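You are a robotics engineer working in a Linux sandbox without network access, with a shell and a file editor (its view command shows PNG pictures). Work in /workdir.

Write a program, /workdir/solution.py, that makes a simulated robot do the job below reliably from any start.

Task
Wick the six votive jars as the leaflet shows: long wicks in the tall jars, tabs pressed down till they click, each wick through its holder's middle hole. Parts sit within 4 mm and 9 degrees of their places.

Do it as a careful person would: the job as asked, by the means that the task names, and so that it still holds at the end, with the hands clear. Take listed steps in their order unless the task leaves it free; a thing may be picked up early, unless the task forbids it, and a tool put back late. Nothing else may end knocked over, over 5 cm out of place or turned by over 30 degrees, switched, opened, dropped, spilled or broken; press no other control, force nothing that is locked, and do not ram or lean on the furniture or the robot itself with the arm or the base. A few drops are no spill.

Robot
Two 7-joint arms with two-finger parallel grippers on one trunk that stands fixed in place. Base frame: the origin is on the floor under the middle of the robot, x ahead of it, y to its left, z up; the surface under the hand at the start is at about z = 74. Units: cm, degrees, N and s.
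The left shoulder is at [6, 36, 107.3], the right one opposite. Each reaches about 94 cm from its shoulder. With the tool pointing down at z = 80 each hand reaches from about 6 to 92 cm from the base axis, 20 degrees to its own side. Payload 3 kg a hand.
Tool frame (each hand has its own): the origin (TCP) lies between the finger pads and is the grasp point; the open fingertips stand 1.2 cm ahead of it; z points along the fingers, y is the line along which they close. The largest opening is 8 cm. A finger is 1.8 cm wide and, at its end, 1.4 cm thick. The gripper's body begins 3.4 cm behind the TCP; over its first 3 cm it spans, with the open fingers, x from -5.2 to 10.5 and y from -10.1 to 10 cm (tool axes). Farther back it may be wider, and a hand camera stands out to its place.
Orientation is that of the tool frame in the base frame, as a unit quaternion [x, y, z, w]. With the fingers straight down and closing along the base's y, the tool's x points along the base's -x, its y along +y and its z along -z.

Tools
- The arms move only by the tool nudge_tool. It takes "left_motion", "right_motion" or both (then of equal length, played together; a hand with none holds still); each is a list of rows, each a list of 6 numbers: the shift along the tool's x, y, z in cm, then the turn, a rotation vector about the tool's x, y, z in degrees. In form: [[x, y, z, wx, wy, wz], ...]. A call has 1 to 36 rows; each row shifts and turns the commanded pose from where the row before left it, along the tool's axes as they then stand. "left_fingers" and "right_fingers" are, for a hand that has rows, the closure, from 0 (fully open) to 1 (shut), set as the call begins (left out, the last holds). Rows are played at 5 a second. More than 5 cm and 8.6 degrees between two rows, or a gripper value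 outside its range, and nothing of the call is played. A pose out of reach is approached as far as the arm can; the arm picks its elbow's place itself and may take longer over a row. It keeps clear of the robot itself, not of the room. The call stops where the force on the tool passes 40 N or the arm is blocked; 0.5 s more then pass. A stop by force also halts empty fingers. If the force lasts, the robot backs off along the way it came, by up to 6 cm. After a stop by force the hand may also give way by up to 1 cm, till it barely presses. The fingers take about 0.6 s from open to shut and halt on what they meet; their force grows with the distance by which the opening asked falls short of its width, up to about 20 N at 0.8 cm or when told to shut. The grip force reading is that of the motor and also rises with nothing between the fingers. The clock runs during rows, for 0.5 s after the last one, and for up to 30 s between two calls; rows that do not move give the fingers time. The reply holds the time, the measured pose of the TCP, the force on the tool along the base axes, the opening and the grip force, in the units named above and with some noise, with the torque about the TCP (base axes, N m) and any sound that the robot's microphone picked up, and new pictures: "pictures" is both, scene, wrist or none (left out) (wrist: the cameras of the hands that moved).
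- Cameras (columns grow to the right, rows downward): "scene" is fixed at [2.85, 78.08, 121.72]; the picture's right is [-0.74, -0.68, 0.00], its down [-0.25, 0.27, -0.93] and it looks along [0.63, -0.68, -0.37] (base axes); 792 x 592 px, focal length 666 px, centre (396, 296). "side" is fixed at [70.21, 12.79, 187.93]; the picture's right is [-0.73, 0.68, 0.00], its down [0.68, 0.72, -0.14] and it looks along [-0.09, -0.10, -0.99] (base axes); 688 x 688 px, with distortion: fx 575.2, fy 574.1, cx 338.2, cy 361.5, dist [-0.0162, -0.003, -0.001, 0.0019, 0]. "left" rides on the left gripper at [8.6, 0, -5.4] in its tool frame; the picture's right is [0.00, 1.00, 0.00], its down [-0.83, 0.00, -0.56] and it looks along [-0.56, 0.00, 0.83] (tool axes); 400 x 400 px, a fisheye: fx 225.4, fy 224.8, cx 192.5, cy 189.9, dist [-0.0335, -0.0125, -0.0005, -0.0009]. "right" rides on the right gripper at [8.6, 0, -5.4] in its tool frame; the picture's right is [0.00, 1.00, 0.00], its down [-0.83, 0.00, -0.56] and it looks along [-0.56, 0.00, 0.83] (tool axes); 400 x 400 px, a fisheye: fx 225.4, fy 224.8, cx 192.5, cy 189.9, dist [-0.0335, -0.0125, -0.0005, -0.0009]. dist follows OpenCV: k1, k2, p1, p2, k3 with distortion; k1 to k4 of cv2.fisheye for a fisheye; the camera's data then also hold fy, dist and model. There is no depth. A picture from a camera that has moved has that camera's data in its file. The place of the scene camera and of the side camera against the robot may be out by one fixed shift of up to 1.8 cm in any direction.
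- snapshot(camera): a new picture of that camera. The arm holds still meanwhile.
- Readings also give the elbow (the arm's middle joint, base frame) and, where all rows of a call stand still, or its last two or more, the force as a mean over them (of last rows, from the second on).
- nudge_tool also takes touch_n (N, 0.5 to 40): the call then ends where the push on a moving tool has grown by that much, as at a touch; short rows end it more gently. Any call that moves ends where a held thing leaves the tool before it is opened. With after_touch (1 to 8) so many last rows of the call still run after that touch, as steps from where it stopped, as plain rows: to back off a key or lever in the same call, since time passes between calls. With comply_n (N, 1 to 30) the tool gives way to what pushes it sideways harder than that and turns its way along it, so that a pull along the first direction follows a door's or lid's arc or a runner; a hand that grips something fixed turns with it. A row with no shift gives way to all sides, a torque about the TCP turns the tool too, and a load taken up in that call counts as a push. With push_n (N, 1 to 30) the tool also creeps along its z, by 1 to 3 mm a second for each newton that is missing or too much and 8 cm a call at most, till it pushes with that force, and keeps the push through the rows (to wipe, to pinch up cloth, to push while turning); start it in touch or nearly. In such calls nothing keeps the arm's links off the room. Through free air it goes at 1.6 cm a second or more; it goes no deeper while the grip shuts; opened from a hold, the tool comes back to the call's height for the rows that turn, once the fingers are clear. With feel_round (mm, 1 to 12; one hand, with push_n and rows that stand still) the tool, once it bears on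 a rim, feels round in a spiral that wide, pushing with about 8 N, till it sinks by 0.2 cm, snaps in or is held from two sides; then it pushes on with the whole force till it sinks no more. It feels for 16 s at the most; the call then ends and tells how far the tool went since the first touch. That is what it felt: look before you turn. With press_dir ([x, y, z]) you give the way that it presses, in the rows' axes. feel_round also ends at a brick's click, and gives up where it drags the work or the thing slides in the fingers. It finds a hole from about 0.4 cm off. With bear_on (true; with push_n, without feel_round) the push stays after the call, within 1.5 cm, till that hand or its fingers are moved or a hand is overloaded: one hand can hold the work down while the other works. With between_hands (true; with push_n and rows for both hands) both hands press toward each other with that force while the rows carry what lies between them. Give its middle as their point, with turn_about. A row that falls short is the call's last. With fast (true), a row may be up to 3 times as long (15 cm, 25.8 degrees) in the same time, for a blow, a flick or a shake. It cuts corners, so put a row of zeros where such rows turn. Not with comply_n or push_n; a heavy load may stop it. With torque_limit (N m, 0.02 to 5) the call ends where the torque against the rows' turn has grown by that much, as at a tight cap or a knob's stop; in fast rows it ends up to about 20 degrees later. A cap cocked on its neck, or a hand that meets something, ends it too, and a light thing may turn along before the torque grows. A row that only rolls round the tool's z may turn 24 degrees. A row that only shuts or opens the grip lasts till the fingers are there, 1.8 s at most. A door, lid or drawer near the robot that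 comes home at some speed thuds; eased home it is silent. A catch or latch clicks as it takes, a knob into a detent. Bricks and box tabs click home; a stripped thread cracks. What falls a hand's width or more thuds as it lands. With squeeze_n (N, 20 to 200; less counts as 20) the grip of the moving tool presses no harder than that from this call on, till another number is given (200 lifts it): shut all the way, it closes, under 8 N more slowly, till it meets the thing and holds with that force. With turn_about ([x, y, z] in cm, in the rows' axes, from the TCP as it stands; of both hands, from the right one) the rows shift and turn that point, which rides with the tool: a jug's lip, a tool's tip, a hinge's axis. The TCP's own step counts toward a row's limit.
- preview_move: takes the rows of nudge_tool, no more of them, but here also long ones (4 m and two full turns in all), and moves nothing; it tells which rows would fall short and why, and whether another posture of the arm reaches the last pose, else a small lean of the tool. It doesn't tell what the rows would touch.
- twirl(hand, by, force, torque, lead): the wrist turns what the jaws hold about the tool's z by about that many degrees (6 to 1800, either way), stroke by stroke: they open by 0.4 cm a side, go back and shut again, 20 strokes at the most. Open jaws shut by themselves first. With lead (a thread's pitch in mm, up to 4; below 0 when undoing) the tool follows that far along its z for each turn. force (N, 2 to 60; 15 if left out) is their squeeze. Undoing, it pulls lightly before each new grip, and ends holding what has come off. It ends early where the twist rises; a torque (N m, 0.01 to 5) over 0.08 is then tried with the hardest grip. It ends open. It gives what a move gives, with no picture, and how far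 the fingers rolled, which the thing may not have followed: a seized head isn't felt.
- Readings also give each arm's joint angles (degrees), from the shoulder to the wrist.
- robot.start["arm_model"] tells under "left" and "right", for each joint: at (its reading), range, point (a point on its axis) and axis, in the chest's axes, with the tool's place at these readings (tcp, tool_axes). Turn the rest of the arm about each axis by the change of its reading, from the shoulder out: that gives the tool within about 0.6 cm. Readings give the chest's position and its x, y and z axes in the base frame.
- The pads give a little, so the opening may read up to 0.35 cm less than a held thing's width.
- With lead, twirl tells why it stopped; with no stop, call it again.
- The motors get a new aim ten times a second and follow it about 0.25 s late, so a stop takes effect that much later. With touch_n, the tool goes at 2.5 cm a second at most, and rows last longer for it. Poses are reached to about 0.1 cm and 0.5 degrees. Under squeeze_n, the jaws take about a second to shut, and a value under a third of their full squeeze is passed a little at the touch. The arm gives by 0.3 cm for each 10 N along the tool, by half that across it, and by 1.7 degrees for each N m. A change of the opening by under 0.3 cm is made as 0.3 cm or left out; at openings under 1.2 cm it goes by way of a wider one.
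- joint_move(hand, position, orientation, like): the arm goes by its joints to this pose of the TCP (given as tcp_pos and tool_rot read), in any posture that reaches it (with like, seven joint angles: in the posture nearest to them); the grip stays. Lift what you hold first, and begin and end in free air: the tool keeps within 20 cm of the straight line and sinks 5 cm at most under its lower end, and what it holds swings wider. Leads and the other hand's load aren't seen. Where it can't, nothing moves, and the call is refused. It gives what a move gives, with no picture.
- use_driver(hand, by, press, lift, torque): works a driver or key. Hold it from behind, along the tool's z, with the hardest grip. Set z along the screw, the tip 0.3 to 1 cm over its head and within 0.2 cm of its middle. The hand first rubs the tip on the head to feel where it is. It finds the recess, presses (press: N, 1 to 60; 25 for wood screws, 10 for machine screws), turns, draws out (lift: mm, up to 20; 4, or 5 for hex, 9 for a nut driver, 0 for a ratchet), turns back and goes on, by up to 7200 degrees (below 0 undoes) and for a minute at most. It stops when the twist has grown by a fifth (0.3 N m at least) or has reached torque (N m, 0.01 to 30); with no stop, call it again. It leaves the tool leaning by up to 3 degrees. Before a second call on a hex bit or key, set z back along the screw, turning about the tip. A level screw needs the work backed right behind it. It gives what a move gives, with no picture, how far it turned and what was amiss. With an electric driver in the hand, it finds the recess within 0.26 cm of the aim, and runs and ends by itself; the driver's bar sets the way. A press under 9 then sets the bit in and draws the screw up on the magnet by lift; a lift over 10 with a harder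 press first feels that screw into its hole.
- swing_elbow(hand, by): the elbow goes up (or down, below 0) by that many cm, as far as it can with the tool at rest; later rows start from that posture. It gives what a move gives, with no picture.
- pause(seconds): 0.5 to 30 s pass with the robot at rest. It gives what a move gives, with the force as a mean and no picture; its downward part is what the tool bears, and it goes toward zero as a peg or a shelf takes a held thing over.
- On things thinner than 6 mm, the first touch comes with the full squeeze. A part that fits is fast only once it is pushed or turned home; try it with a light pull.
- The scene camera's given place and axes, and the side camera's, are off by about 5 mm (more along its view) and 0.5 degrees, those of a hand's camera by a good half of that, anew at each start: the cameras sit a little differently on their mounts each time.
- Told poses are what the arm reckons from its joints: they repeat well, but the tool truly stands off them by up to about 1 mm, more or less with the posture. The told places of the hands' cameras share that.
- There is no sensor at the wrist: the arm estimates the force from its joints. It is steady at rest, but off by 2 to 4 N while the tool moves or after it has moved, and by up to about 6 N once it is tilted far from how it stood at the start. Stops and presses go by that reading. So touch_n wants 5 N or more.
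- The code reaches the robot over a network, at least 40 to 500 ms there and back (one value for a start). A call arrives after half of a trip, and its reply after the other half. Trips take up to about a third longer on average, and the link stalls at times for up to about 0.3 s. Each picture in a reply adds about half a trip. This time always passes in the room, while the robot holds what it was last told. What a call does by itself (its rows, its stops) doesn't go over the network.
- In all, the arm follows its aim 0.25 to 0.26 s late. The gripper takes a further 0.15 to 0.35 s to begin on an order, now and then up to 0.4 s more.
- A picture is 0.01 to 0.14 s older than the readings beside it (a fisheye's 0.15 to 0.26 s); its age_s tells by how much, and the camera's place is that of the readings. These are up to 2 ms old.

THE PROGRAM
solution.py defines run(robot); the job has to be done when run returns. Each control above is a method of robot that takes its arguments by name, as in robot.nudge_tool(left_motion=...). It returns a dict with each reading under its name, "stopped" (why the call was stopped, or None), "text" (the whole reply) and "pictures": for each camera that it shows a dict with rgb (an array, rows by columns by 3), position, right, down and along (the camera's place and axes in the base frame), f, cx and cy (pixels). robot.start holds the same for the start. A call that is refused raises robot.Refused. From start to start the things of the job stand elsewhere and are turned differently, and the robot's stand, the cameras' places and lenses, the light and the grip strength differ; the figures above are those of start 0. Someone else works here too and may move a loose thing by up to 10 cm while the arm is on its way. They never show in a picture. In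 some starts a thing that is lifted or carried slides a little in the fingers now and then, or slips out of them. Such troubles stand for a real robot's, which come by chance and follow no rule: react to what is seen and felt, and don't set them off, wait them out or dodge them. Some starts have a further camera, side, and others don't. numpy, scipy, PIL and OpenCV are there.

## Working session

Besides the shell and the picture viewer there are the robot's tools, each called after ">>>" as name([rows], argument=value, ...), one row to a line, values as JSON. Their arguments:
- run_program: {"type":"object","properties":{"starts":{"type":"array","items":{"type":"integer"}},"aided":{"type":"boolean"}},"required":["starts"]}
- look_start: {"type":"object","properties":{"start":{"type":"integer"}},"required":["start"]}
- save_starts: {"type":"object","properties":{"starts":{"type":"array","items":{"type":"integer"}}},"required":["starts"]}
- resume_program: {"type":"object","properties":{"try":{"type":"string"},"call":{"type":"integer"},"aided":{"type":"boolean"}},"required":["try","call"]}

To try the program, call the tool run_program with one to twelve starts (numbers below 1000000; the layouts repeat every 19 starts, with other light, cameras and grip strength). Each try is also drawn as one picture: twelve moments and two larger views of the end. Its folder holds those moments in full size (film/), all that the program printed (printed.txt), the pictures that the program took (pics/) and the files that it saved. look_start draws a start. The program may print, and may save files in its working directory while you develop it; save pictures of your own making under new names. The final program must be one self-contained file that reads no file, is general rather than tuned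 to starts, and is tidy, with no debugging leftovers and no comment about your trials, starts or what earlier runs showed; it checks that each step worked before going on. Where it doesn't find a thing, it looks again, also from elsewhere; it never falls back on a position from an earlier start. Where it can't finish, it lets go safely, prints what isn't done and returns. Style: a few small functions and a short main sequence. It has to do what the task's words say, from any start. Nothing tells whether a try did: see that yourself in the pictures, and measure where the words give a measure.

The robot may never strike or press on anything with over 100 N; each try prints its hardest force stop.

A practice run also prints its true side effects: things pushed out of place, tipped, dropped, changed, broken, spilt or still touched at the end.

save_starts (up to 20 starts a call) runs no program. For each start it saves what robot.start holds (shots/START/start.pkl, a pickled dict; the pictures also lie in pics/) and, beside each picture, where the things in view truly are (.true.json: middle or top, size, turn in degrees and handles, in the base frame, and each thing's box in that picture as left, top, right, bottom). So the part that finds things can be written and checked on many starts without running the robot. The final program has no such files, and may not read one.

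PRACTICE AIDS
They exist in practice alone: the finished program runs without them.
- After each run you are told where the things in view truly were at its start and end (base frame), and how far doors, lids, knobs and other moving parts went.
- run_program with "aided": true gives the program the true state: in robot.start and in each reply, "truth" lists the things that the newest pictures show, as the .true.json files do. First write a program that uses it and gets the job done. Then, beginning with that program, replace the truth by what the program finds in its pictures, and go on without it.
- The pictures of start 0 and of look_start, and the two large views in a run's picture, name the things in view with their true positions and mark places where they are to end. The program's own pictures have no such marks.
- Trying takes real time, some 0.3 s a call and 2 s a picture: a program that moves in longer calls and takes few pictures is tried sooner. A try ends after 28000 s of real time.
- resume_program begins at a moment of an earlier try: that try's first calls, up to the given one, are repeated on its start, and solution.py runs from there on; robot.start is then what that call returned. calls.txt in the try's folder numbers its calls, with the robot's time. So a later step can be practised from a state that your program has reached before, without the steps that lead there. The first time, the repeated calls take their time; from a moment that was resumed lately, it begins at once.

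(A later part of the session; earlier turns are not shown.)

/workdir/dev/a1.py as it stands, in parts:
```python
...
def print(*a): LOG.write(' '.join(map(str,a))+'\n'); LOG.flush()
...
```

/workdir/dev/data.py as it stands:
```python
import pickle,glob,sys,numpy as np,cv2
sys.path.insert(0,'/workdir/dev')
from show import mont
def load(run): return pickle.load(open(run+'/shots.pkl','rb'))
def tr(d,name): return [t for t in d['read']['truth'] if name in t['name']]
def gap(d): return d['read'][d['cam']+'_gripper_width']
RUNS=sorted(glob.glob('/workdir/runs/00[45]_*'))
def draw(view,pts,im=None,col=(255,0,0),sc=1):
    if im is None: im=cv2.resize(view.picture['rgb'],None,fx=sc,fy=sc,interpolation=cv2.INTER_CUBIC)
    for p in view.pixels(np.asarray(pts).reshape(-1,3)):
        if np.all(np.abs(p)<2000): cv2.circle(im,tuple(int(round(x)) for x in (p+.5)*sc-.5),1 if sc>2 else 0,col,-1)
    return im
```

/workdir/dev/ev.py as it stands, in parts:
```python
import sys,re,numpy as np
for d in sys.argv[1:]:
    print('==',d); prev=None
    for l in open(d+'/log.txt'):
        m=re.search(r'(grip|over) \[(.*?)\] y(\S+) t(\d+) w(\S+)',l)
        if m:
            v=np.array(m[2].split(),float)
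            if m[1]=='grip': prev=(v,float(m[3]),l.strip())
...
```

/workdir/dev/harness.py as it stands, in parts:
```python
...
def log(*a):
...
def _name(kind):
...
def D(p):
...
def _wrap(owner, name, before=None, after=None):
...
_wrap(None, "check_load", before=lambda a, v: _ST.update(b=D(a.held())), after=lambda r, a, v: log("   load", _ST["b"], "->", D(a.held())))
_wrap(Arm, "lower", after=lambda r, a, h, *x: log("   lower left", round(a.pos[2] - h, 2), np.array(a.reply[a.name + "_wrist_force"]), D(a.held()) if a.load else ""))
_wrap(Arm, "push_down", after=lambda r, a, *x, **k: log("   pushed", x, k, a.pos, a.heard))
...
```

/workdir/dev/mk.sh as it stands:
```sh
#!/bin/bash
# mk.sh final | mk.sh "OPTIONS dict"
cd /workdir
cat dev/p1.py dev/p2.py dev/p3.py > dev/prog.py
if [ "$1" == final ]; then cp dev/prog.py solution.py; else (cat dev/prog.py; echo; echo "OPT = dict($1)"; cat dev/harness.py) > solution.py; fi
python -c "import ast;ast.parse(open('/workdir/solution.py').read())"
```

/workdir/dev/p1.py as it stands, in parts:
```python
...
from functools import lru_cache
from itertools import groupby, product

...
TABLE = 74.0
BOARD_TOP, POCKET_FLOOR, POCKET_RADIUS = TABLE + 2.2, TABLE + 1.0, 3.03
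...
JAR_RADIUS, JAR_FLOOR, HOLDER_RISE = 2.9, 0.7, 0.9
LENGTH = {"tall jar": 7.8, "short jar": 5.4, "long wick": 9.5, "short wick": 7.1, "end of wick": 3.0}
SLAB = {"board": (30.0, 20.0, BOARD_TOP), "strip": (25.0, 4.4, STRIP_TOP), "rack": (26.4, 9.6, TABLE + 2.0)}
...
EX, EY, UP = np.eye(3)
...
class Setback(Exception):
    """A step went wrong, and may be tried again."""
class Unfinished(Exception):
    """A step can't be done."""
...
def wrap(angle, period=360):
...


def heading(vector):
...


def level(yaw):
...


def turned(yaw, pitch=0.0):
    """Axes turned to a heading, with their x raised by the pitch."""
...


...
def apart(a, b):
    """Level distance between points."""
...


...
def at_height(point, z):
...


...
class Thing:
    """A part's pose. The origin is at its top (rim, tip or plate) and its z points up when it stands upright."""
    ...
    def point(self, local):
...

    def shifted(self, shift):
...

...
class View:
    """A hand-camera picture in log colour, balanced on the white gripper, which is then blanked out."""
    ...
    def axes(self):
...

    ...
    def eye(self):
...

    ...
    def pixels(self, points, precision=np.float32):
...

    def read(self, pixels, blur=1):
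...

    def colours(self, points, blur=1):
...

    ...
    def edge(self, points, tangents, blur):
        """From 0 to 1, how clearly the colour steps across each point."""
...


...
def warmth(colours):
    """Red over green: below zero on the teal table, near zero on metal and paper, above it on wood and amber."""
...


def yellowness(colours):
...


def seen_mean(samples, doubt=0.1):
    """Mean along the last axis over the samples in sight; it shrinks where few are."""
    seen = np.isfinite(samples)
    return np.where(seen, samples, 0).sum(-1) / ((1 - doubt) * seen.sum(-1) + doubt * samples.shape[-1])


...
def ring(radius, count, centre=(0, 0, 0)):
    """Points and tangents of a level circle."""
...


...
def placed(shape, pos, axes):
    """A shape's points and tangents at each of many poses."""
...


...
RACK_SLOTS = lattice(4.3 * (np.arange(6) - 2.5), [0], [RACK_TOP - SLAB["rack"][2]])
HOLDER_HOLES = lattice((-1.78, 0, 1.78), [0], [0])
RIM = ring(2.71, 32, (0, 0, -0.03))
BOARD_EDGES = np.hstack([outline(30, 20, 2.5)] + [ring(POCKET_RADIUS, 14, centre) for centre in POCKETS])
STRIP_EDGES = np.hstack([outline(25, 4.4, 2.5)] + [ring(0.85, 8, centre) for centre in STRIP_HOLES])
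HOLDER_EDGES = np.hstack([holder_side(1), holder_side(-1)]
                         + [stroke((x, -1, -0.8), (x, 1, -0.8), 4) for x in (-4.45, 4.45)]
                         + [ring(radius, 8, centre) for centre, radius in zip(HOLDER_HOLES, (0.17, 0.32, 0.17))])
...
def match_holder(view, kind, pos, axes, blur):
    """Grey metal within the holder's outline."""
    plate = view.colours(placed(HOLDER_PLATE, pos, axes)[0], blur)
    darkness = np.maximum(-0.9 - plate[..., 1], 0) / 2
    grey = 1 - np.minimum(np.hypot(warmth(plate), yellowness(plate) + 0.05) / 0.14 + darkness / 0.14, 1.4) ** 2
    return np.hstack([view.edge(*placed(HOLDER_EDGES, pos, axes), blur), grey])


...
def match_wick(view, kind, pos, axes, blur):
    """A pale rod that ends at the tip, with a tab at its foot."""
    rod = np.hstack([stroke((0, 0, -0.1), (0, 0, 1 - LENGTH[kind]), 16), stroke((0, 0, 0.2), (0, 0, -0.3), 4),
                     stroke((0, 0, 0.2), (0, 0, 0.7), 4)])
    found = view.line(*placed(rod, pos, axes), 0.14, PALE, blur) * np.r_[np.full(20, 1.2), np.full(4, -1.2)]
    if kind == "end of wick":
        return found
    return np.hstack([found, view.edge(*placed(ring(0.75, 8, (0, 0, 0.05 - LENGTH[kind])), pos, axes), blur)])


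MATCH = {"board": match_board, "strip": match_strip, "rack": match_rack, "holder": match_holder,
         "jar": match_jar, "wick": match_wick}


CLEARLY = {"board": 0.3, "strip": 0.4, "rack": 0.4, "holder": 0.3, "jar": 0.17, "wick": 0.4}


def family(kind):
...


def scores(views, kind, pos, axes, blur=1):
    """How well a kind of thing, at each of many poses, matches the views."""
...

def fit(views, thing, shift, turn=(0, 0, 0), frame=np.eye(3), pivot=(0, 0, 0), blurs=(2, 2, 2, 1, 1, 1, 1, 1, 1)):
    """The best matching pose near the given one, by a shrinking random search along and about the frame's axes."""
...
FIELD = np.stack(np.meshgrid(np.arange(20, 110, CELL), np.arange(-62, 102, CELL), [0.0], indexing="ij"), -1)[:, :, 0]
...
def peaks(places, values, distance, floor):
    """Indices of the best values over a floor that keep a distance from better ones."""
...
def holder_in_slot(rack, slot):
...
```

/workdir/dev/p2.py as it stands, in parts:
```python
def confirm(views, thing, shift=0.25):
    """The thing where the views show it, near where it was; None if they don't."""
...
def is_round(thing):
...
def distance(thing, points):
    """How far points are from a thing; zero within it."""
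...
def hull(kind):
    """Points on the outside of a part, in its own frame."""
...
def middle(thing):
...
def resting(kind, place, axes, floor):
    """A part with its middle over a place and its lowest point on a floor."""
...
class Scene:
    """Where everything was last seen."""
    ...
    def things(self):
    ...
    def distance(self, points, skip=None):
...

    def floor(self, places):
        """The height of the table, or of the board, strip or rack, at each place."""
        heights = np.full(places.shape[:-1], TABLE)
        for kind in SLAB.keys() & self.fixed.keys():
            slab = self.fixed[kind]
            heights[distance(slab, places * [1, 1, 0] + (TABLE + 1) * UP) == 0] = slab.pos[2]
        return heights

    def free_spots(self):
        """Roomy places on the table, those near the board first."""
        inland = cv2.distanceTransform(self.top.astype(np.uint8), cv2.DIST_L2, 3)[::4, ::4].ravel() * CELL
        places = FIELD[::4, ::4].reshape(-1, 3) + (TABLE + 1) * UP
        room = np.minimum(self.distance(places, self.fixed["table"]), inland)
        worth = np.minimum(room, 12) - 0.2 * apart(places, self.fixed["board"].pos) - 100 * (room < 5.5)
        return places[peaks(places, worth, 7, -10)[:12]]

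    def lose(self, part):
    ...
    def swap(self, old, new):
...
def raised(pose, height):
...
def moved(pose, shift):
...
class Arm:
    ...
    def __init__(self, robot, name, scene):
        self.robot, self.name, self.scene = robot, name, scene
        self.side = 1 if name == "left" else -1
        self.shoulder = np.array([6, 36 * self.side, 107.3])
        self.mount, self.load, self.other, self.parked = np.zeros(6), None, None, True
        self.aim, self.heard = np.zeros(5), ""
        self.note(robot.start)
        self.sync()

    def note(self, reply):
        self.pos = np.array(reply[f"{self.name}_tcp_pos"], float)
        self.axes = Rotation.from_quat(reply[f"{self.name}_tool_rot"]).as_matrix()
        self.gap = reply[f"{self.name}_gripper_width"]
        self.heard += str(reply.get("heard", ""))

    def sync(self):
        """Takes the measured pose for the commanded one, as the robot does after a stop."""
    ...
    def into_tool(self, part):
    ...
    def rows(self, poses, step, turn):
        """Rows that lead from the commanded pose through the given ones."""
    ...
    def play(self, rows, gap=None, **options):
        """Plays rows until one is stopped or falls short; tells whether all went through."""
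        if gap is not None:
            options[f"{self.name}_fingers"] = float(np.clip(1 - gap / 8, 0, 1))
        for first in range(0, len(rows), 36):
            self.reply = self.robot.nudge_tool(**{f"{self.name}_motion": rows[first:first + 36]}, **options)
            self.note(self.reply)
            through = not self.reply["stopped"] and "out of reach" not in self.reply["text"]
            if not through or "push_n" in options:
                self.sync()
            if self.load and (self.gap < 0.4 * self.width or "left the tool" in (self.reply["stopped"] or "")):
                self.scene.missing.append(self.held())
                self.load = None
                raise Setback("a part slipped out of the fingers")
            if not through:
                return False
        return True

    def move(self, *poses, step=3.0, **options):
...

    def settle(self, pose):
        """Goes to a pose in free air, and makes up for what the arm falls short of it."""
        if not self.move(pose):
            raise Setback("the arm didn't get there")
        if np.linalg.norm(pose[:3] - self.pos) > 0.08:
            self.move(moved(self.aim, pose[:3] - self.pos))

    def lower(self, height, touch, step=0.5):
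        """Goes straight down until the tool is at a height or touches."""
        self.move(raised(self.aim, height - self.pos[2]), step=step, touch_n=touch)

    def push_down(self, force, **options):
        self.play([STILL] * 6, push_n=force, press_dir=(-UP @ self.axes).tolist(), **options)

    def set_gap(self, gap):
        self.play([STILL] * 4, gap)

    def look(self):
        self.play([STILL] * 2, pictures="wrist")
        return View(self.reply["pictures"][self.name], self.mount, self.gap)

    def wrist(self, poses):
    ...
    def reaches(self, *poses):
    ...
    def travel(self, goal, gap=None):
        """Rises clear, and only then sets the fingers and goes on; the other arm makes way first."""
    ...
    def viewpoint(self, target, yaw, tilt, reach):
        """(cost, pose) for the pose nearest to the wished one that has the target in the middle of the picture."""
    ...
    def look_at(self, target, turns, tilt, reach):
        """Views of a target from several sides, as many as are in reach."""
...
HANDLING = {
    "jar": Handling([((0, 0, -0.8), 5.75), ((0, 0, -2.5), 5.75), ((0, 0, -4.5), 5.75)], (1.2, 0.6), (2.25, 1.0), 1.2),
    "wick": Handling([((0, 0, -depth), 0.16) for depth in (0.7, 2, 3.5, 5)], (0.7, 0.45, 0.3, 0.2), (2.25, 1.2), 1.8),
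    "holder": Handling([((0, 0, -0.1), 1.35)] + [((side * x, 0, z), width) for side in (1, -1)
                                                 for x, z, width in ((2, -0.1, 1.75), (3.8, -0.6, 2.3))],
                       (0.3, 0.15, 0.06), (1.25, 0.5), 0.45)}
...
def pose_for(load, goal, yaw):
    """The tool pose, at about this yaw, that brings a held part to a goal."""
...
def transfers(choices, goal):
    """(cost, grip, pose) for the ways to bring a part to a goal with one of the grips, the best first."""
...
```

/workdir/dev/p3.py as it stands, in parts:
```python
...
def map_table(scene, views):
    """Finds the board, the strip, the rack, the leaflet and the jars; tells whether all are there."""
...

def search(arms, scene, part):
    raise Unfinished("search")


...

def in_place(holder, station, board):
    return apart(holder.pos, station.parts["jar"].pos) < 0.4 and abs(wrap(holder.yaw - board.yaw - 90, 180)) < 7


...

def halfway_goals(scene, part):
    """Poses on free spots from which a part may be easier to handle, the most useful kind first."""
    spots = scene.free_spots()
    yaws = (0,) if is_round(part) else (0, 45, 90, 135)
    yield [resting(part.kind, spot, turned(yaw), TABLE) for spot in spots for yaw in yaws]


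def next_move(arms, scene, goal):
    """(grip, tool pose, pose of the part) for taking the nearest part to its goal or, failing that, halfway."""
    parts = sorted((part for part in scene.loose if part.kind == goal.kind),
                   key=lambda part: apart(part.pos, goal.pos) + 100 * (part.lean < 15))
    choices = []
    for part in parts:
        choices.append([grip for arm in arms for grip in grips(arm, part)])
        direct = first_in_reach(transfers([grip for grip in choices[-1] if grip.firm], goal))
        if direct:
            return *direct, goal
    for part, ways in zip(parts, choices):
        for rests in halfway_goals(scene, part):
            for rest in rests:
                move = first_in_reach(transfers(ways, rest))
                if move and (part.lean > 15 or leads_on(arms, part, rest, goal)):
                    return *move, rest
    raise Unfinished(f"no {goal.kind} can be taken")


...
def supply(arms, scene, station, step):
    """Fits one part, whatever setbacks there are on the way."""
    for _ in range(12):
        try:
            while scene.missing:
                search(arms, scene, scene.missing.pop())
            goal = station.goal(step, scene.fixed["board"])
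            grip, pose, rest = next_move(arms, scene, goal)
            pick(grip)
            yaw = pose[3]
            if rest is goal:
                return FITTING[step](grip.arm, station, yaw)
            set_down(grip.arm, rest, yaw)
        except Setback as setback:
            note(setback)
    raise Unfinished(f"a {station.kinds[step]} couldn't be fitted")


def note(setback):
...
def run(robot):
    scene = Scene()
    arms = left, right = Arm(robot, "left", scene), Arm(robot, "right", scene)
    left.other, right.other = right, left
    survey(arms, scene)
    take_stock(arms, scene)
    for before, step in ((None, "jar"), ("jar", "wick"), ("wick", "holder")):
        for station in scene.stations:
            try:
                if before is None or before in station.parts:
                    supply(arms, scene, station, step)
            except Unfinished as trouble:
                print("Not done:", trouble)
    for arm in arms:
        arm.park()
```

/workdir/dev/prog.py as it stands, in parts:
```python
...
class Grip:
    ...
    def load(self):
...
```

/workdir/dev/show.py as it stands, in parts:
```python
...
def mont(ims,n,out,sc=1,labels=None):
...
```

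View /workdir/pics/a.png

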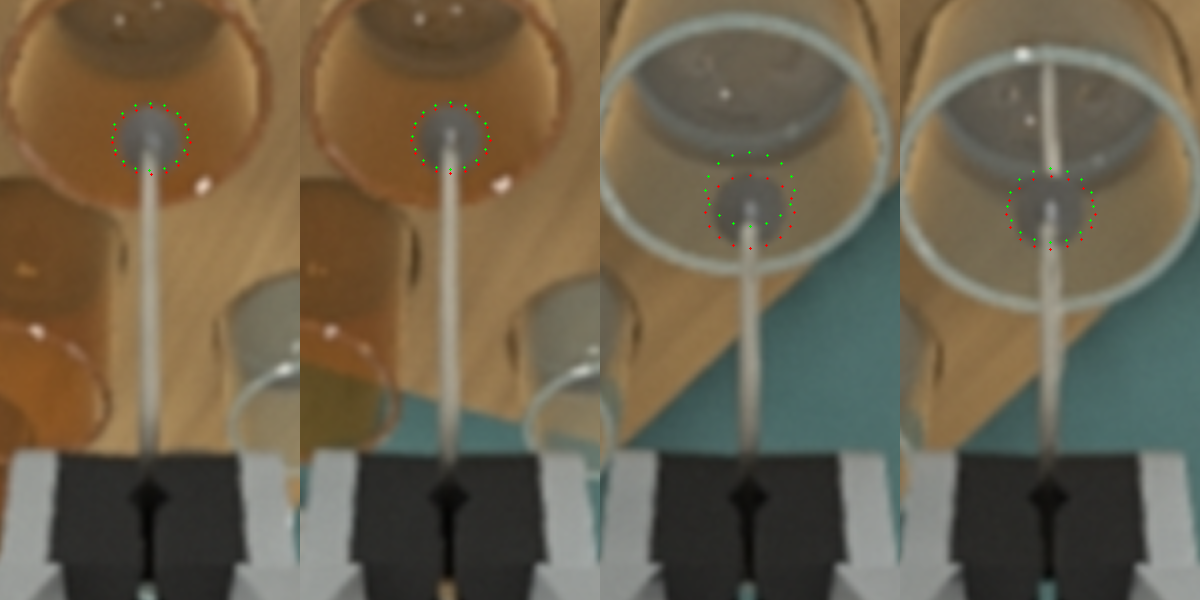

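```bash
cd /workdir; python dev/ev.py runs/005_* runs/006_* 2>&1 | grep -E "==|SLIDE|LOST|left the" | cut -c1-260; grep -E "grip|over|LOST" runs/004_*/printed.txt | cut -c1-150 | head -5; python - <<'E'
import json,glob
T=json.load(open(glob.glob(f'/workdir/shots/0/pics/*scene*true.json')[0]))
T=T if isinstance(T,list) else T['things']
print([t for t in T if 'long' in t['name']][0]);print([t for t in T if 'holder' in t['name']][0])
E
```

```text
== runs/005_start10
  SLIDE 343.5   grip [-0.12  0.13 -1.14] y0 t0 w1.36 => over [ 0.01  0.13 -1.49] y1 t1 w1.34
== runs/005_start11
   !! 154.5 ['heard: thud'] stopped in row 6 (left hand): the held thing left the tool; the commanded pose is now the measured one
  SLIDE 152.4 short 1 plan 0.4 30 -45 0 grip [ 0.04 -0.05 -1.97] y-153 t0 w5.76 => over [ -2.71  12.53 -12.5 ] y-153 t90 w0.0
   LOST [56.9, 69.7, 76.9] y-145.0 t90
  SLIDE 164.9   grip [-0.14  0.06 -4.71] y139 t0 w0.14 => over [-0.18 -0.04 -4.65] y162 t0 w0.16
== runs/005_start12
== runs/005_start2
== runs/005_start6
== runs/005_start7
  SLIDE 188.5   grip [ 0.05  0.09 -4.46] y48 t0 w0.16 => over [ 0.03  0.07 -4.49] y67 t0 w0.16
   !! 282.7 ['heard: thud'] stopped in row 9 (right hand): the held thing left the tool; the commanded pose is now the measured one
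  SLIDE 280.2   grip [ 0.08  0.03 -1.24] y0 t0 w1.35 => over [ -2.48  -1.35 -12.91] y-7 t15 w0.0
   LOST [60.0, 0.1, 75.6] y58.0 t15
   !! 333.5 [] stopped in row 4 (left hand): the held thing left the tool; the commanded pose is now the measured one
  SLIDE 331.9   grip [-0.18 -0.09 -1.15] y0 t0 w1.38 => over [ -3.89  10.12 -12.43] y52 t169 w0.0
   LOST [46.9, -1.0, 76.1] y72.0 t169
== runs/005_start8
== runs/005_start9
== runs/006_start10
   !! 29.7 [] stopped in row 4 (left hand): the held thing left the tool; the commanded pose is now the measured one
  SLIDE 28.1 tall 1 plan 0.1 15 -30 0 grip [ 0.12  0.12 -3.11] y-79 t0 w5.67 => over [ -7.04   7.22 -14.89] y-173 t90 w0.0
   LOST [68.3, 63.4, 76.9] y-160.0 t90
   !! 63.1 [] stopped in row 4 (left hand): the held thing left the tool; the commanded pose is now the measured one
  SLIDE 61.6 short 0 plan 0.5 0 -60 0 grip [ 0.02  0.06 -1.82] y21 t0 w5.78 => over [ -0.24   0.09 -12.54] y24 t0 w0.57
   LOST [53.0, 38.4, 76.7] y22.0 t0
   !! 106.8 [] stopped in row 4 (left hand): the held thing left the tool; the commanded pose is now the measured one
  SLIDE 105.3 short 2 plan 0.4 30 -45 0 grip [-0.07  0.07 -1.94] y113 t0 w5.78 => over [  0.02   0.23 -12.73] y114 t0 w0.0
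   LOST [53.0, 66.6, 76.7] y142.0 t0
  SLIDE 258.6   grip [-0.01 -0.02 -1.16] y0 t0 w1.34 => over [ 0.01  0.02 -1.48] y0 t0 w1.34
   !! 302.3 [] stopped in row 12 (left hand): the held thing left the tool; the commanded pose is now the measured one
  SLIDE 299.3   grip [-0.06  0.05 -1.26] y0 t1 w1.34 => over [ -3.36  -5.53 -12.28] y17 t9 w0.0
   LOST [57.9, 8.8, 76.2] y-61.0 t9
== runs/006_start5
runs/004_start1/printed.txt:65.1 tall 0 plan 0.1 30 -30 0 grip [-0.06 -0.03 -3.18] y142 t0 w5.74
runs/004_start1/printed.txt:      over [-0.02  0.02 -3.19] y141 t0 w5.74
runs/004_start1/printed.txt:85.1 tall 2 plan 0.1 30 -15 0 grip [ 0.05 -0.01 -3.17] y114 t0 w5.77
runs/004_start1/printed.txt:      over [-0.02 -0.04 -3.18] y115 t1 w5.77
runs/004_start1/printed.txt:105.9 tall 1 plan 0.0 30 -15 0 grip [ 0.   -0.01 -3.1 ] y-81 t0 w5.71
{'name': 'long wick', 'centre': [78.1, -13.1, 79.7], 'size': [1.5, 1.5, 9.5], 'yaw': 81.0, 'tilt': 0, 'foot_top_z': [75.0, 84.5], 'box': [426, 247, 428, 291]}
{'name': 'small wick holder', 'centre': [55.7, -15.7, 76.5], 'size': [8.9, 2.4, 0.9], 'yaw': 22.0, 'tilt': 0, 'foot_top_z': [76.0, 76.9], 'box': [510, 309, 564, 325]}
```

```bash
cd /workdir/dev; python - <<'E'
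s=open('p1.py').read()
s=s.replace('''    return np.hstack([found, view.edge(*placed(ring(0.75, 8, (0, 0, 0.05 - LENGTH[kind])), pos, axes), blur)])


MATCH = {"board": match_board, "strip": match_strip, "rack": match_rack, "holder": match_holder,
         "jar": match_jar, "wick": match_wick}


CLEARLY = {"board": 0.3, "strip": 0.4, "rack": 0.4, "holder": 0.3, "jar": 0.17, "wick": 0.4}
''','''    return np.hstack([found, view.edge(*placed(TAB, pos - LENGTH[kind] * axes[:, :, 2], axes), blur)])


def match_tab(view, kind, pos, axes, blur):
    face = view.colours(placed(ring(0.35, 10), pos, axes)[0], blur)
    return np.hstack([view.edge(*placed(TAB, pos, axes), blur), greyness(face) / 2])


MATCH = {"board": match_board, "strip": match_strip, "rack": match_rack, "holder": match_holder,
         "jar": match_jar, "wick": match_wick, "tab": match_tab}
CLEARLY = {"board": 0.3, "strip": 0.4, "rack": 0.4, "holder": 0.3, "jar": 0.17, "wick": 0.4, "tab": 0.3}
''')
s=s.replace('''    darkness = np.maximum(-0.9 - plate[..., 1], 0) / 2
    grey = 1 - np.minimum(np.hypot(warmth(plate), yellowness(plate) + 0.05) / 0.14 + darkness / 0.14, 1.4) ** 2
    return np.hstack([view.edge(*placed(HOLDER_EDGES, pos, axes), blur), grey])
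''','''    return np.hstack([view.edge(*placed(HOLDER_EDGES, pos, axes), blur), greyness(plate)])
''')
s=s.replace('''def seen_mean(''','''def greyness(colours):
    """From 1 on bare metal to about -1 on anything coloured or black."""
    darkness = np.maximum(-0.9 - colours[..., 1], 0) / 2
    return 1 - np.minimum((np.hypot(warmth(colours), yellowness(colours) + 0.05) + darkness) / 0.14, 1.4) ** 2


def seen_mean(''')
s=s.replace('''RIM = ring(2.71, 32, (0, 0, -0.03))
''','''RIM, TAB = ring(2.71, 32, (0, 0, -0.03)), ring(0.63, 10, (0, 0, 0.05))
''')
open('p1.py','w').write(s)
E
./mk.sh ""; cat > /tmp/t9.py <<'E'
import sys; sys.path.insert(0,'/workdir/dev')
from data import *; from prog import *
import prog
np.set_printoptions(precision=2,suppress=True,linewidth=200)
M=pickle.load(open('/workdir/dev/mounts.pkl','rb'))
L=[]
for d in load('/workdir/runs/008_start0'):
    if d['tag']=='press_wick': L.append((d,d['mount'],'long wick' if d['aim'][2]>92 else 'short wick'))
for run in RUNS[::2]:
    for d in load(run):
        if d['tag'].startswith('heldwick'):
            m=[v for k,v in M.items() if k[0] in run and k[1]==d['cam']] or [v for k,v in M.items() if run in k[0] and k[1]==d['cam']]
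            L.append((d,m[0],'long wick' if 'tall' in d['tag'] else 'short wick'))
for r in (0.55,0.63,0.7,0.75):
    prog.TAB=ring(r,10,(0,0,.05)); out=[]
    for d,m,k in L:
        c=d['cam']; v=View(d,m,gap(d)); pos=np.array(d['read'][c+'_tcp_pos']); ax=Rotation.from_quat(d['read'][c+'_tool_rot']).as_matrix()
        w=Thing('tab',pos+ax@[0,0,-0.2+LENGTH[k]],ax@np.diag([-1,1,-1.]))
        f=fit([v],w,(.1,.4,0),frame=v.axes.T); 
        n=fit([v],w.shifted(v.axes[0]*2),(.1,.3,0),frame=v.axes.T)
        out.append([f.score,n.score,*((f.pos-w.pos)@v.axes.T)[:2]])
    out=np.array(out); print(r,len(out),out.mean(0),out.std(0),out.min(0),out.max(0))
E
python /tmp/t9.py
```

```text
0.55 36 [ 0.35 -0.02  0.   -0.17] [0.05 0.13 0.06 0.39] [ 0.11 -0.21 -0.16 -1.32] [0.42 0.34 0.18 0.7 ]
0.63 36 [ 0.36 -0.03 -0.   -0.11] [0.06 0.13 0.05 0.42] [ 0.1  -0.21 -0.12 -1.27] [0.44 0.35 0.13 0.89]
0.7 36 [ 0.36 -0.05 -0.01 -0.09] [0.06 0.11 0.06 0.41] [ 0.09 -0.21 -0.22 -1.25] [0.44 0.38 0.09 1.01]
0.75 36 [ 0.35 -0.04  0.   -0.08] [0.06 0.12 0.07 0.43] [ 0.08 -0.21 -0.18 -1.23] [0.42 0.37 0.16 1.03]
```

```bash
cd /workdir/dev; cat >> /tmp/t9.py <<'E'
ims=[]
for d,m,k in L:
    c=d['cam']; v=View(d,m,gap(d)); pos=np.array(d['read'][c+'_tcp_pos']); ax=Rotation.from_quat(d['read'][c+'_tool_rot']).as_matrix()
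    w=Thing('tab',pos+ax@[0,0,-0.2+LENGTH[k]],ax@np.diag([-1,1,-1.]))
    f=fit([v],w,(.1,.4,0),frame=v.axes.T)
    im=draw(v,w.point(ring(.63,12)[0]),sc=3); im=draw(v,f.point(ring(.63,12)[0]),im,(0,255,0),3)
    p=(v.pixels(w.pos)*3).astype(int); ims.append(im[p[1]-100:p[1]+100,p[0]-60:p[0]+60])
    if len(ims)%3==0: print(np.median(v.colours(w.point(ring(.35,10)[0])[None]),axis=(0,1)),np.median(v.colours(w.point(ring(1,10)[0])[None]),axis=(0,1)))
mont(ims,12,'/workdir/pics/a.png')
E
python /tmp/t9.py | tail -12
```

```text
[-0.46 -0.49 -0.54] [-0.28 -0.61 -1.07]
[-0.44 -0.46 -0.5 ] [-0.22 -0.28 -0.42]
[-0.29 -0.39 -0.43] [-0.21 -0.53 -1.  ]
[-0.32 -0.34 -0.39] [-0.3  -0.26 -0.34]
[-0.41 -0.43 -0.47] [-0.18 -0.53 -1.02]
[-0.41 -0.44 -0.48] [-0.14 -0.3  -0.42]
[-0.38 -0.41 -0.46] [-0.22 -0.56 -1.06]
[-0.36 -0.14 -0.12] [-0.42 -0.16 -0.15]
[-0.19 -0.22 -0.27] [-0.1  -0.37 -0.8 ]
[-0.4  -0.42 -0.47] [ 0.04 -0.1  -0.41]
[-0.4  -0.43 -0.49] [-0.22 -0.56 -0.99]
[-0.43 -0.46 -0.51] [-0.03 -0.19 -0.51]
```

View /workdir/pics/a.png

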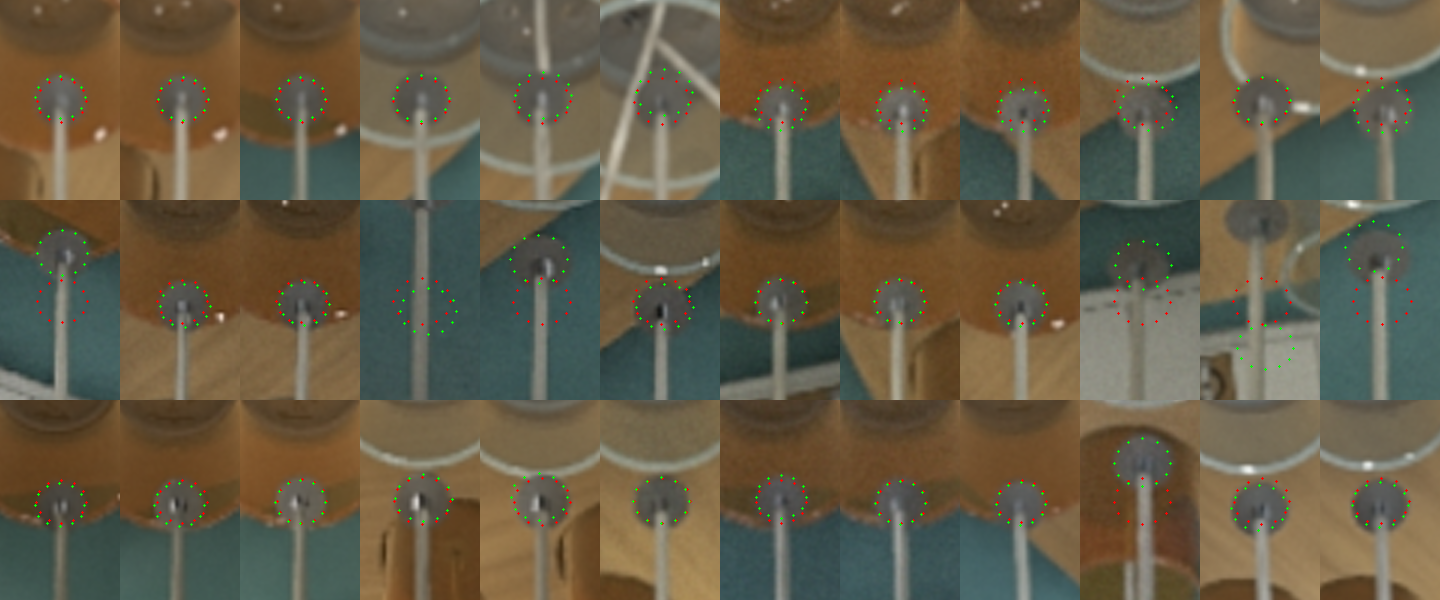

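```bash
cd /workdir/dev; python - <<'E'
s=open('p1.py').read()
s=s.replace('ring(0.63, 10, (0, 0, 0.05))','ring(0.67, 10, (0, 0, 0.05))').replace('"tab": 0.3}','"tab": 0.25}')
open('p1.py','w').write(s)

s=open('p2.py').read()
a=s.index('    def settle(self'); b=s.index('    def push_down')
s=s[:a]+'''    def settle(self, pose):
        """Goes to a pose in free air, and makes up for what the arm falls short of it."""
        if not self.move(pose):
            raise Setback("the arm didn't get there")
        if np.linalg.norm(pose[:3] - self.pos) > 0.07 or np.abs(self.axes - self.aim_axes).max() > 0.007:
            self.sync()
            self.move(pose)

    def lower(self, height, touch, beyond=0.0, step=0.5):
        """Goes straight down to a touch that is due at a height; an early one has to be felt twice.

        Tells how far above that height the tool ends.
        """
        for _ in range(4):
            before = self.pos[2]
            self.move(raised(self.aim, height - beyond - before), step=step, touch_n=touch)
            if self.pos[2] < height + 0.25 or self.pos[2] > before - 0.15:
                break
        return self.pos[2] - height

'''+s[b:]
a=s.index('    def floor(self'); b=s.index('    def free_spots')
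s=s[:a]+'''    def perches(self, centre, radius, step):
        """Points on the table, and on top of the things there, on which a part may have come to rest."""
        places = FIELD[::step, ::step][self.top[::step, ::step]]
        places = places[apart(places, centre) < radius]
        found = [places + TABLE * UP]
        for thing in self.things():
            if thing.kind in SLAB:
                found[0] = found[0][distance(thing, found[0] + UP) > 0]
            if family(thing.kind) in (*SLAB, "holder", "jar") and thing.lean < 5:
                above = places + thing.pos[2] * UP
                found.append(above[(distance(thing, above) < 0.6) | (apart(above, thing.pos) < JAR_RADIUS)])
        return np.vstack(found)

    def is_free(self, part):
        """Whether a part could be there without cutting into anything else."""
        core = middle(part) + 0.7 * (part.point(hull(part.kind)) - middle(part))
        return (self.distance(core) == 0).mean() < 0.1 and all(
            np.linalg.norm(middle(part) - middle(other)) > 0.7 for other in self.things() if other.kind == part.kind)

'''+s[b:]
s=s.replace('''        self.aim, self.heard = np.zeros(5), ""
''','''        self.aim, self.heard, self.grip = np.zeros(5), "", None
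''')
s=s.replace('''        self.pos = np.array(reply[f"{self.name}_tcp_pos"], float)''','''        self.reply = reply
        self.pos = np.array(reply[f"{self.name}_tcp_pos"], float)''')
s=s.replace('''            self.reply = self.robot.nudge_tool(**{f"{self.name}_motion": rows[first:first + 36]}, **options)
            self.note(self.reply)
''','''            self.note(self.robot.nudge_tool(**{f"{self.name}_motion": rows[first:first + 36]}, **options))
''')
s=s.replace("self.gap < 0.4 * self.width","self.gap < 0.4 * self.grip.width")
s=s.replace('''            if not through or "push_n" in options:
                self.sync()''','''            if not through or "push_n" in options:
                self.sync()''')
open('p2.py','w').write(s)

s=open('p3.py').read()
a=s.index('def search(arms'); b=s.index('def in_place')
s=s[:a]+'''def resting_ways(kind):
    """Sets of axes for the ways in which a part may rest on a flat surface."""
    if kind == "holder":
        return [turned(np.arange(0, 180, 12.0), 0), turned(np.arange(0, 180, 12.0), 180)]
    return [np.eye(3)[None], turned(np.arange(0, 360, 12.0), 90 if family(kind) == "jar" else 86)]


def sweep(view, kind, perches):
    """The likeliest poses for a part in one view, for each way of resting."""
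    for attitudes in resting_ways(kind):
        pos = np.vstack([perches + resting(kind, np.zeros(3), axes, 0).pos for axes in attitudes])
        axes = np.repeat(attitudes, len(perches), axis=0)
        found = scores([view], kind, pos, axes, 2)
        best = np.argsort(-found)[:1500]
        for index in best[peaks(np.tile(perches, (len(attitudes), 1))[best], found[best], 1.5, 0.05)[:12]]:
            yield Thing(kind, pos[index], axes[index], found[index])


def locate(views, part):
    """A part's pose in all respects; it rests flat unless the views clearly show otherwise."""
    centre = (middle(part) - part.pos) @ part.axes
    flat = fit(views, part, (0.3, 0.3, 0), (0, 0, 0 if is_round(part) and part.lean < 5 else 4), pivot=centre)
    free = fit(views, flat, (0.3, 0.3, 0.4), (5, 5, 0 if is_round(part) else 2), part.axes, centre, (2,) * 5 + (1,) * 6)
    return free if free.score > flat.score + 0.05 else flat


def turned_over(part):
    flipped = replace(part, axes=part.axes * [1, -1, -1])
    return flipped.shifted(middle(part) - middle(flipped))


def likeliest(views, scene, guesses):
    parts = [part for part in (locate(views, guess) for guess in guesses) if scene.is_free(part)]
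    return sorted(parts, key=lambda part: -part.score)


def examine(arm, guess):
    """Looks closely at what may be a lost part; gives its pose, or None if it isn't one."""
    views = arm.look_at(middle(guess), (0, 75, -75), -15, 21)
    guesses = [guess] if is_round(guess) and guess.lean < 45 else [guess, turned_over(guess)]
    parts = likeliest(views, arm.scene, guesses) if views else []
    return parts[0] if parts and parts[0].score > CLEARLY[family(guess.kind)] else None


def nearest_arm(arms, target):
    return min(arms, key=lambda arm: arm.viewpoint(target, heading(target - arm.shoulder), -20, 28)[0] + arm.parked)


def search(arms, scene, kind, last_seen):
    """Looks for a part where it was last seen, and then over the whole table."""
    places = FIELD[10::45, 10::45][scene.top[10::45, 10::45]]
    for place in [last_seen, *sorted(places, key=lambda place: apart(place, last_seen))]:
        target = at_height(place, BOARD_TOP)
        arm = nearest_arm(arms, target)
        arm.travel(raised(arm.aim, max(90 - arm.aim[2], 0)))
        views = arm.look_at(target, (-35, 35), -20, 30)
        guesses = [guess for view in views for guess in sweep(view, kind, scene.perches(target, 17, 1))]
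        guesses = sorted(filter(scene.is_free, guesses), key=lambda guess: -guess.score)
        for guess in likeliest(views, scene, guesses[:16])[:2]:
            part = guess.score > 0.7 * CLEARLY[family(kind)] and examine(arm, guess)
            if part:
                scene.loose.append(part)
                return True
    return False


# ---------------------------------------------------------------- handling

def pick(grip):
    """Takes a part after a last look at it."""
    arm, scene = grip.arm, grip.arm.scene
    arm.travel(raised(grip.pose, 5), grip.gap)
    part = confirm([arm.look()], grip.part)
    if not part:
        scene.lose(grip.part)
        raise Setback(f"a {grip.part.kind} isn't where it was")
    scene.swap(grip.part, part)
    if apart(part.pos, grip.part.pos) > 1:
        raise Setback(f"a {part.kind} has moved")
    pose = pose_for(grip.load, part, arm.aim[3] + wrap(part.yaw - grip.part.yaw))
    arm.settle(raised(pose, 2.5))
    if arm.lower(pose[2], 7) < 0.4:
        arm.set_gap(0)
        if 0.6 * grip.width - 0.03 < arm.gap < grip.width + 0.35:
            scene.loose.remove(part)
            off_middle = arm.into_tool(part).point(grip.spot)[1]
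            arm.load, arm.grip = arm.into_tool(part).shifted(-off_middle * EY), replace(grip, width=arm.gap)
            return
        arm.set_gap(grip.gap)
    scene.lose(part)
    raise Setback(f"the fingers didn't get hold of a {part.kind}")


def check_load(arm, view):
    """Measures the held part in the fingers, where it may have slid."""
    held = arm.held()
    if family(held.kind) == "wick":
        tab = Thing("tab", held.point([0, 0, -LENGTH[held.kind]]), held.axes)
        seen = fit([view], tab, (0.1, 0.4, 0), frame=view.axes.T)
        if seen.score > CLEARLY["tab"] and np.linalg.norm(seen.pos - tab.pos) > 0.2:
            arm.load = arm.into_tool(held.shifted(seen.pos - tab.pos))
    else:
        same = fit([view], held, (0.03, 0.03, 0.03), blurs=(1, 1))
        slid = fit([view], held, (0.3, 0.05, 0.3), (0, 3, 0), frame=arm.axes, pivot=arm.grip.spot)
        if slid.score > max(same.score + 0.12, CLEARLY[family(held.kind)]):
            arm.load = arm.into_tool(slid)


def release(arm, part):
    """Lets go, rises clear and tells where the part is seen then."""
    arm.load = None
    arm.set_gap(arm.grip.width + HANDLING[family(part.kind)].release)
    arm.scene.loose.append(part)
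    arm.travel(raised(arm.aim, 5))
    arm.scene.loose.remove(part)
    return confirm([arm.look()], part)


def set_down(arm, goal, yaw):
    """Puts the held part on a free spot of the table."""
    arm.travel(raised(pose_for(arm.load, goal, yaw), 2))
    check_load(arm, arm.look())
    pose = pose_for(arm.load, goal, arm.aim[3])
    arm.settle(raised(pose, 1))
    arm.lower(pose[2], 5, 0.5, 0.3)
    seen = release(arm, goal)
    (arm.scene.loose if seen else arm.scene.missing).append(seen or goal)


def put_aside(arm):
    """Sets down a part that couldn't be fitted."""
    grip = replace(arm.grip, part=arm.held(), pose=arm.aim)
    for rest in upright_rests(arm.scene, grip.part):
        for _, _, pose in transfers([grip], rest)[:2]:
            if arm.reaches(pose):
                return set_down(arm, rest, pose[3])
    raise Unfinished(f"there is no room to put down a {grip.part.kind}")


def seat_jar(arm, station, yaw):
    goal = station.goal("jar", arm.scene.fixed["board"])
    arm.travel(raised(pose_for(arm.load, goal, yaw), 3))
    check_load(arm, arm.look())
    pose = pose_for(arm.load, goal, arm.aim[3])
    arm.settle(raised(pose, 1.9))
    if arm.lower(pose[2], 6, 0.6) > 0.6:
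        arm.push_down(8, feel_round=6)
    jar = release(arm, goal)
    if not jar or apart(jar.pos, goal.pos) > 0.45:
        arm.scene.missing.append(goal)
        raise Setback("a jar isn't seated in its pocket")
    station.parts["jar"] = jar


def press_wick(arm, station, yaw):
    board = arm.scene.fixed["board"]
    arm.travel(raised(pose_for(arm.load, station.goal("wick", board), yaw), LENGTH[station.kinds["jar"]] + 1))
    view = arm.look()
    check_load(arm, view)
    station.parts["jar"] = confirm([view], station.parts["jar"], 0.1) or station.parts["jar"]
    goal = station.goal("wick", board)
    pose, arm.heard = pose_for(arm.load, goal, arm.aim[3]), ""
    for offset in (0, 0.4, -0.4, 0.8, -0.8):
        arm.settle(moved(pose, offset * level(pose[3]) + 1.2 * UP))
        arm.lower(pose[2], 10, 1, 0.3)
        if "snap" not in arm.heard:
            arm.push_down(22)
        if "snap" in arm.heard:
            station.parts["wick"] = release(arm, goal) or goal
            return
        arm.move(raised(arm.aim, 1))
    raise Setback("a wick's tab didn't click")


def thread_holder(arm, station, yaw):
    board = arm.scene.fixed["board"]
    for offset in (0, 0.25, -0.25):
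        views = []
        for side in (3.5, -3.5):
            arm.travel(moved(pose_for(arm.load, station.goal("holder", board), yaw), 5 * UP + side * level(yaw + 90)))
            views.append(arm.look())
        check_load(arm, views[-1])
        station.parts["wick"] = confirm(views, station.parts["wick"], 0.1) or station.parts["wick"]
        goal = station.goal("holder", board)
        pose = moved(pose_for(arm.load, goal, arm.aim[3]), offset * level(yaw))
        arm.settle(raised(pose, 3.6))
        if arm.lower(pose[2], 5, 0.5, 0.4) < 0.6:
            holder = release(arm, goal)
            if holder and in_place(holder, station, board):
                station.parts["holder"] = holder
                return
            arm.scene.missing.append(goal)
            break
    raise Setback("a holder didn't go over its wick")


'''+s[b:]
a=s.index('def halfway_goals'); b=s.index('def next_move')
s=s[:a]+'''def upright_rests(scene, part):
    yaws = (0,) if is_round(part) else (0, 45, 90, 135)
    return [resting(part.kind, spot, turned(yaw), TABLE) for spot in scene.free_spots() for yaw in yaws]


def halfway_goals(scene, part):
    """Poses on free spots from which a part may be easier to handle, the most useful kind first."""
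    yield upright_rests(scene, part)


'''+s[b:]
s=s.replace('''            while scene.missing:
                search(arms, scene, scene.missing.pop())
''','''            for arm in arms:
                if arm.load:
                    put_aside(arm)
            while scene.missing:
                lost = scene.missing.pop()
                search(arms, scene, lost.kind, middle(lost))
''')
open('p3.py','w').write(s)

s=open('harness.py').read()
s=s.replace('''_wrap(Arm, "lower", after=lambda r, a, h, *x: log("   lower left", round(a.pos[2] - h, 2)''','''_wrap(None, "search", before=lambda a, sc, k, p: log("SEARCH", k, p, [(t["centre"], t["yaw"], t["tilt"]) for t in _ST["truth"] or [] if _name(k) in t["name"]]),
      after=lambda r, a, sc, k, p: log("SEARCHED", r, D(sc.loose[-1]) if r else ""))
_wrap(None, "likeliest", after=lambda r, *a: log("   likeliest", *("\\n        " + D(p) for p in r[:3])))
_wrap(None, "set_down", before=lambda a, g, y: log("SETDOWN", D(g), round(y)))
_wrap(Arm, "lower", after=lambda r, a, h, *x: log("   lower left", round(a.pos[2] - h, 2)''')
open('harness.py','w').write(s)
E
./mk.sh ""; cat > /tmp/t10.py <<'E'
import sys; sys.path.insert(0,'/workdir/dev')
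from data import *; from prog import *; import time
np.set_printoptions(precision=2,suppress=True,linewidth=200)
S=load('/workdir/runs/008_start0')
V=[View(d,d['mount'],d['gap']) for d in S if d['tag']=='survey']
sc=Scene(); map_table(sc,V); sc.loose+=[holder_in_slot(sc.fixed['rack'],s) for s in RACK_SLOTS]
for kind,target,vs in (('tall jar',[62,27,76],V[:2]),('holder',[58,-20,76],V[4:6]),('long wick',[77,-17,76],V[4:6])):
    keep=sc.loose; t0=time.time()
    if kind!='long wick': sc.loose=[p for p in keep if p is not min((q for q in keep if q.kind==kind),key=lambda q:apart(q.pos,target))]
    P=sc.perches(np.array(target),17,1)
    g=[x for v in vs for x in sweep(v,kind,P)]; t1=time.time()
    g=sorted(filter(sc.is_free,g),key=lambda x:-x.score)
    r=likeliest(vs,sc,g[:16]); print(kind,len(P),len(g),t1-t0,time.time()-t1)
    for p in r[:8]: print('  ',middle(p),round(p.yaw),round(p.lean),round(p.score,2))
    sc.loose=keep
E
python /tmp/t10.py
```

```text
tall jar 4050 42 3.6151936054229736 3.070659637451172
   [61.17 27.28 77.9 ] 0 0 0.43
   [79.86 30.91 84.68] 30 95 0.31
   [60.94 26.49 76.9 ] -91 90 0.24
   [78.17 29.2  84.7 ] -122 90 0.23
   [71.39 13.12 79.1 ] 66 90 0.22
   [49.28 15.83 79.1 ] 39 90 0.22
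   [60.49 14.37 79.1 ] 133 90 0.22
   [60.26 13.27 79.1 ] 141 90 0.21
holder 4490 27 4.374842166900635 2.560290813446045
   [ 57.29 -19.83  76.45] -158 180 0.69
   [ 57.32 -19.87  76.45] -158 180 0.68
   [ 57.38 -19.95  76.45] 21 0 0.68
   [ 57.36 -19.96  76.45] 20 0 0.68
   [ 55.59 -16.    77.35] 21 0 0.66
   [ 62.07 -31.59  77.35] 22 0 0.66
   [ 63.29 -35.01  77.35] 21 0 0.62
   [ 58.52 -23.7   77.35] -159 180 0.62
long wick 3909 36 2.02034068107605 1.145674705505371
   [ 77.7  -13.52  80.98] 0 2 0.63
   [ 77.68 -13.53  80.75] 0 0 0.62
   [ 77.81 -13.5   80.75] 0 0 0.62
   [ 77.82 -17.27  79.46] 0 1 0.6
   [ 76.97 -17.4   80.75] 0 0 0.6
   [ 77.   -17.4   80.75] 0 0 0.6
   [ 77.96 -21.39  79.81] 0 13 0.58
   [ 77.66 -17.3   81.05] 0 8 0.56
```

```bash
cd /workdir/dev; python - <<'E'
s=open('p3.py').read()
a=s.index('def sweep('); b=s.index('def locate')
s=s[:a]+'''def sweep(views, scene, kind, perches):
    """The resting poses for a part that all the views, or any one of them, suggest most strongly."""
    guesses = []
    for attitudes in resting_ways(kind):
        pos = np.vstack([perches + resting(kind, np.zeros(3), axes, 0).pos for axes in attitudes])
        axes = np.repeat(attitudes, len(perches), axis=0)
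        each = [scores([view], kind, pos, axes, 2) for view in views]
        for found in (np.mean(each, axis=0), *each):
            ranked = (Thing(kind, pos[index], axes[index]) for index in np.argsort(-found)[:400])
            fresh = (guess for guess in ranked if not any(alike(guess, other) for other in guesses))
            for guess in islice(filter(scene.is_free, fresh), 4):
                guesses.append(guess)
    return guesses


def alike(part, other):
    return np.linalg.norm(middle(part) - middle(other)) < 1.2 and np.abs(part.axes - other.axes).max() < 0.3


'''+s[b:]
s=s.replace('''        views = arm.look_at(target, (-35, 35), -20, 30)
        guesses = [guess for view in views for guess in sweep(view, kind, scene.perches(target, 17, 1))]
        guesses = sorted(filter(scene.is_free, guesses), key=lambda guess: -guess.score)
        for guess in likeliest(views, scene, guesses[:16])[:2]:
''','''        views = arm.look_at(target, (0,), -30, 28) + arm.look_at(target, (-60, 60), 0, 28)
        guesses = sweep(views, scene, kind, scene.perches(target, 17, 1)) if views else []
        for guess in likeliest(views, scene, guesses)[:2]:
''')
s=s.replace('''    return sorted(parts, key=lambda part: -part.score)
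''','''    return [parts[index] for index in peaks([*map(middle, parts)], np.array([part.score for part in parts]), 2, 0)]
''')
s=s.replace("views = arm.look_at(middle(guess), (0, 75, -75), -15, 21)","views = arm.look_at(middle(guess), (90, 0, -90), -10, 20)")
open('p3.py','w').write(s)
s=open('p1.py').read()
s=s.replace("from itertools import groupby, product","from itertools import groupby, islice, product")
open('p1.py','w').write(s)
s=open('/tmp/t10.py').read()
s=s.replace("g=[x for v in vs for x in sweep(v,kind,P)]","g=sweep(vs,sc,kind,P)").replace("    g=sorted(filter(sc.is_free,g),key=lambda x:-x.score)\n","").replace("g[:16]","g")
open('/tmp/t10.py','w').write(s)
E
./mk.sh ""; python /tmp/t10.py
```

```text
tall jar 4050 24 3.6493887901306152 3.5355031490325928
   [61.15 27.28 77.9 ] 0 0 0.43
   [79.58 30.8  84.28] 28 102 0.33
   [50.35 14.41 79.1 ] 3 90 0.23
   [78.17 29.19 84.7 ] -122 90 0.23
   [71.38 13.13 79.1 ] 66 90 0.22
   [60.51 14.45 79.1 ] 132 90 0.22
   [60.39 10.35 79.1 ] 157 90 0.16
   [53.41 12.56 80.1 ] 0 0 0.12
holder 4490 24 4.484572649002075 3.871697187423706
   [ 58.88 -23.75  77.35] -159 180 0.71
   [ 57.29 -19.87  76.45] -158 180 0.69
   [ 60.54 -27.53  77.35] 22 0 0.68
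   [ 63.61 -35.2   77.35] 23 0 0.66
   [ 61.72 -31.62  77.35] 20 0 0.66
   [ 55.6  -15.94  77.35] -161 180 0.65
   [ 56.73 -27.83  77.35] 110 0 0.49
long wick 3909 24 1.6766715049743652 2.198870897293091
   [ 77.79 -13.49  80.77] 0 2 0.63
   [ 76.97 -17.4   80.75] 0 0 0.6
   [ 75.72 -25.14  79.88] 0 8 0.55
   [ 77.65 -21.34  80.69] 0 13 0.53
   [ 78.75 -21.44  77.08] 177 86 0.44
   [ 82.22 -21.63  75.08] 177 86 0.43
   [ 61.86 -19.31  80.74] 0 8 0.4
   [ 80.26 -21.5   78.75] 0 0 0.37
```

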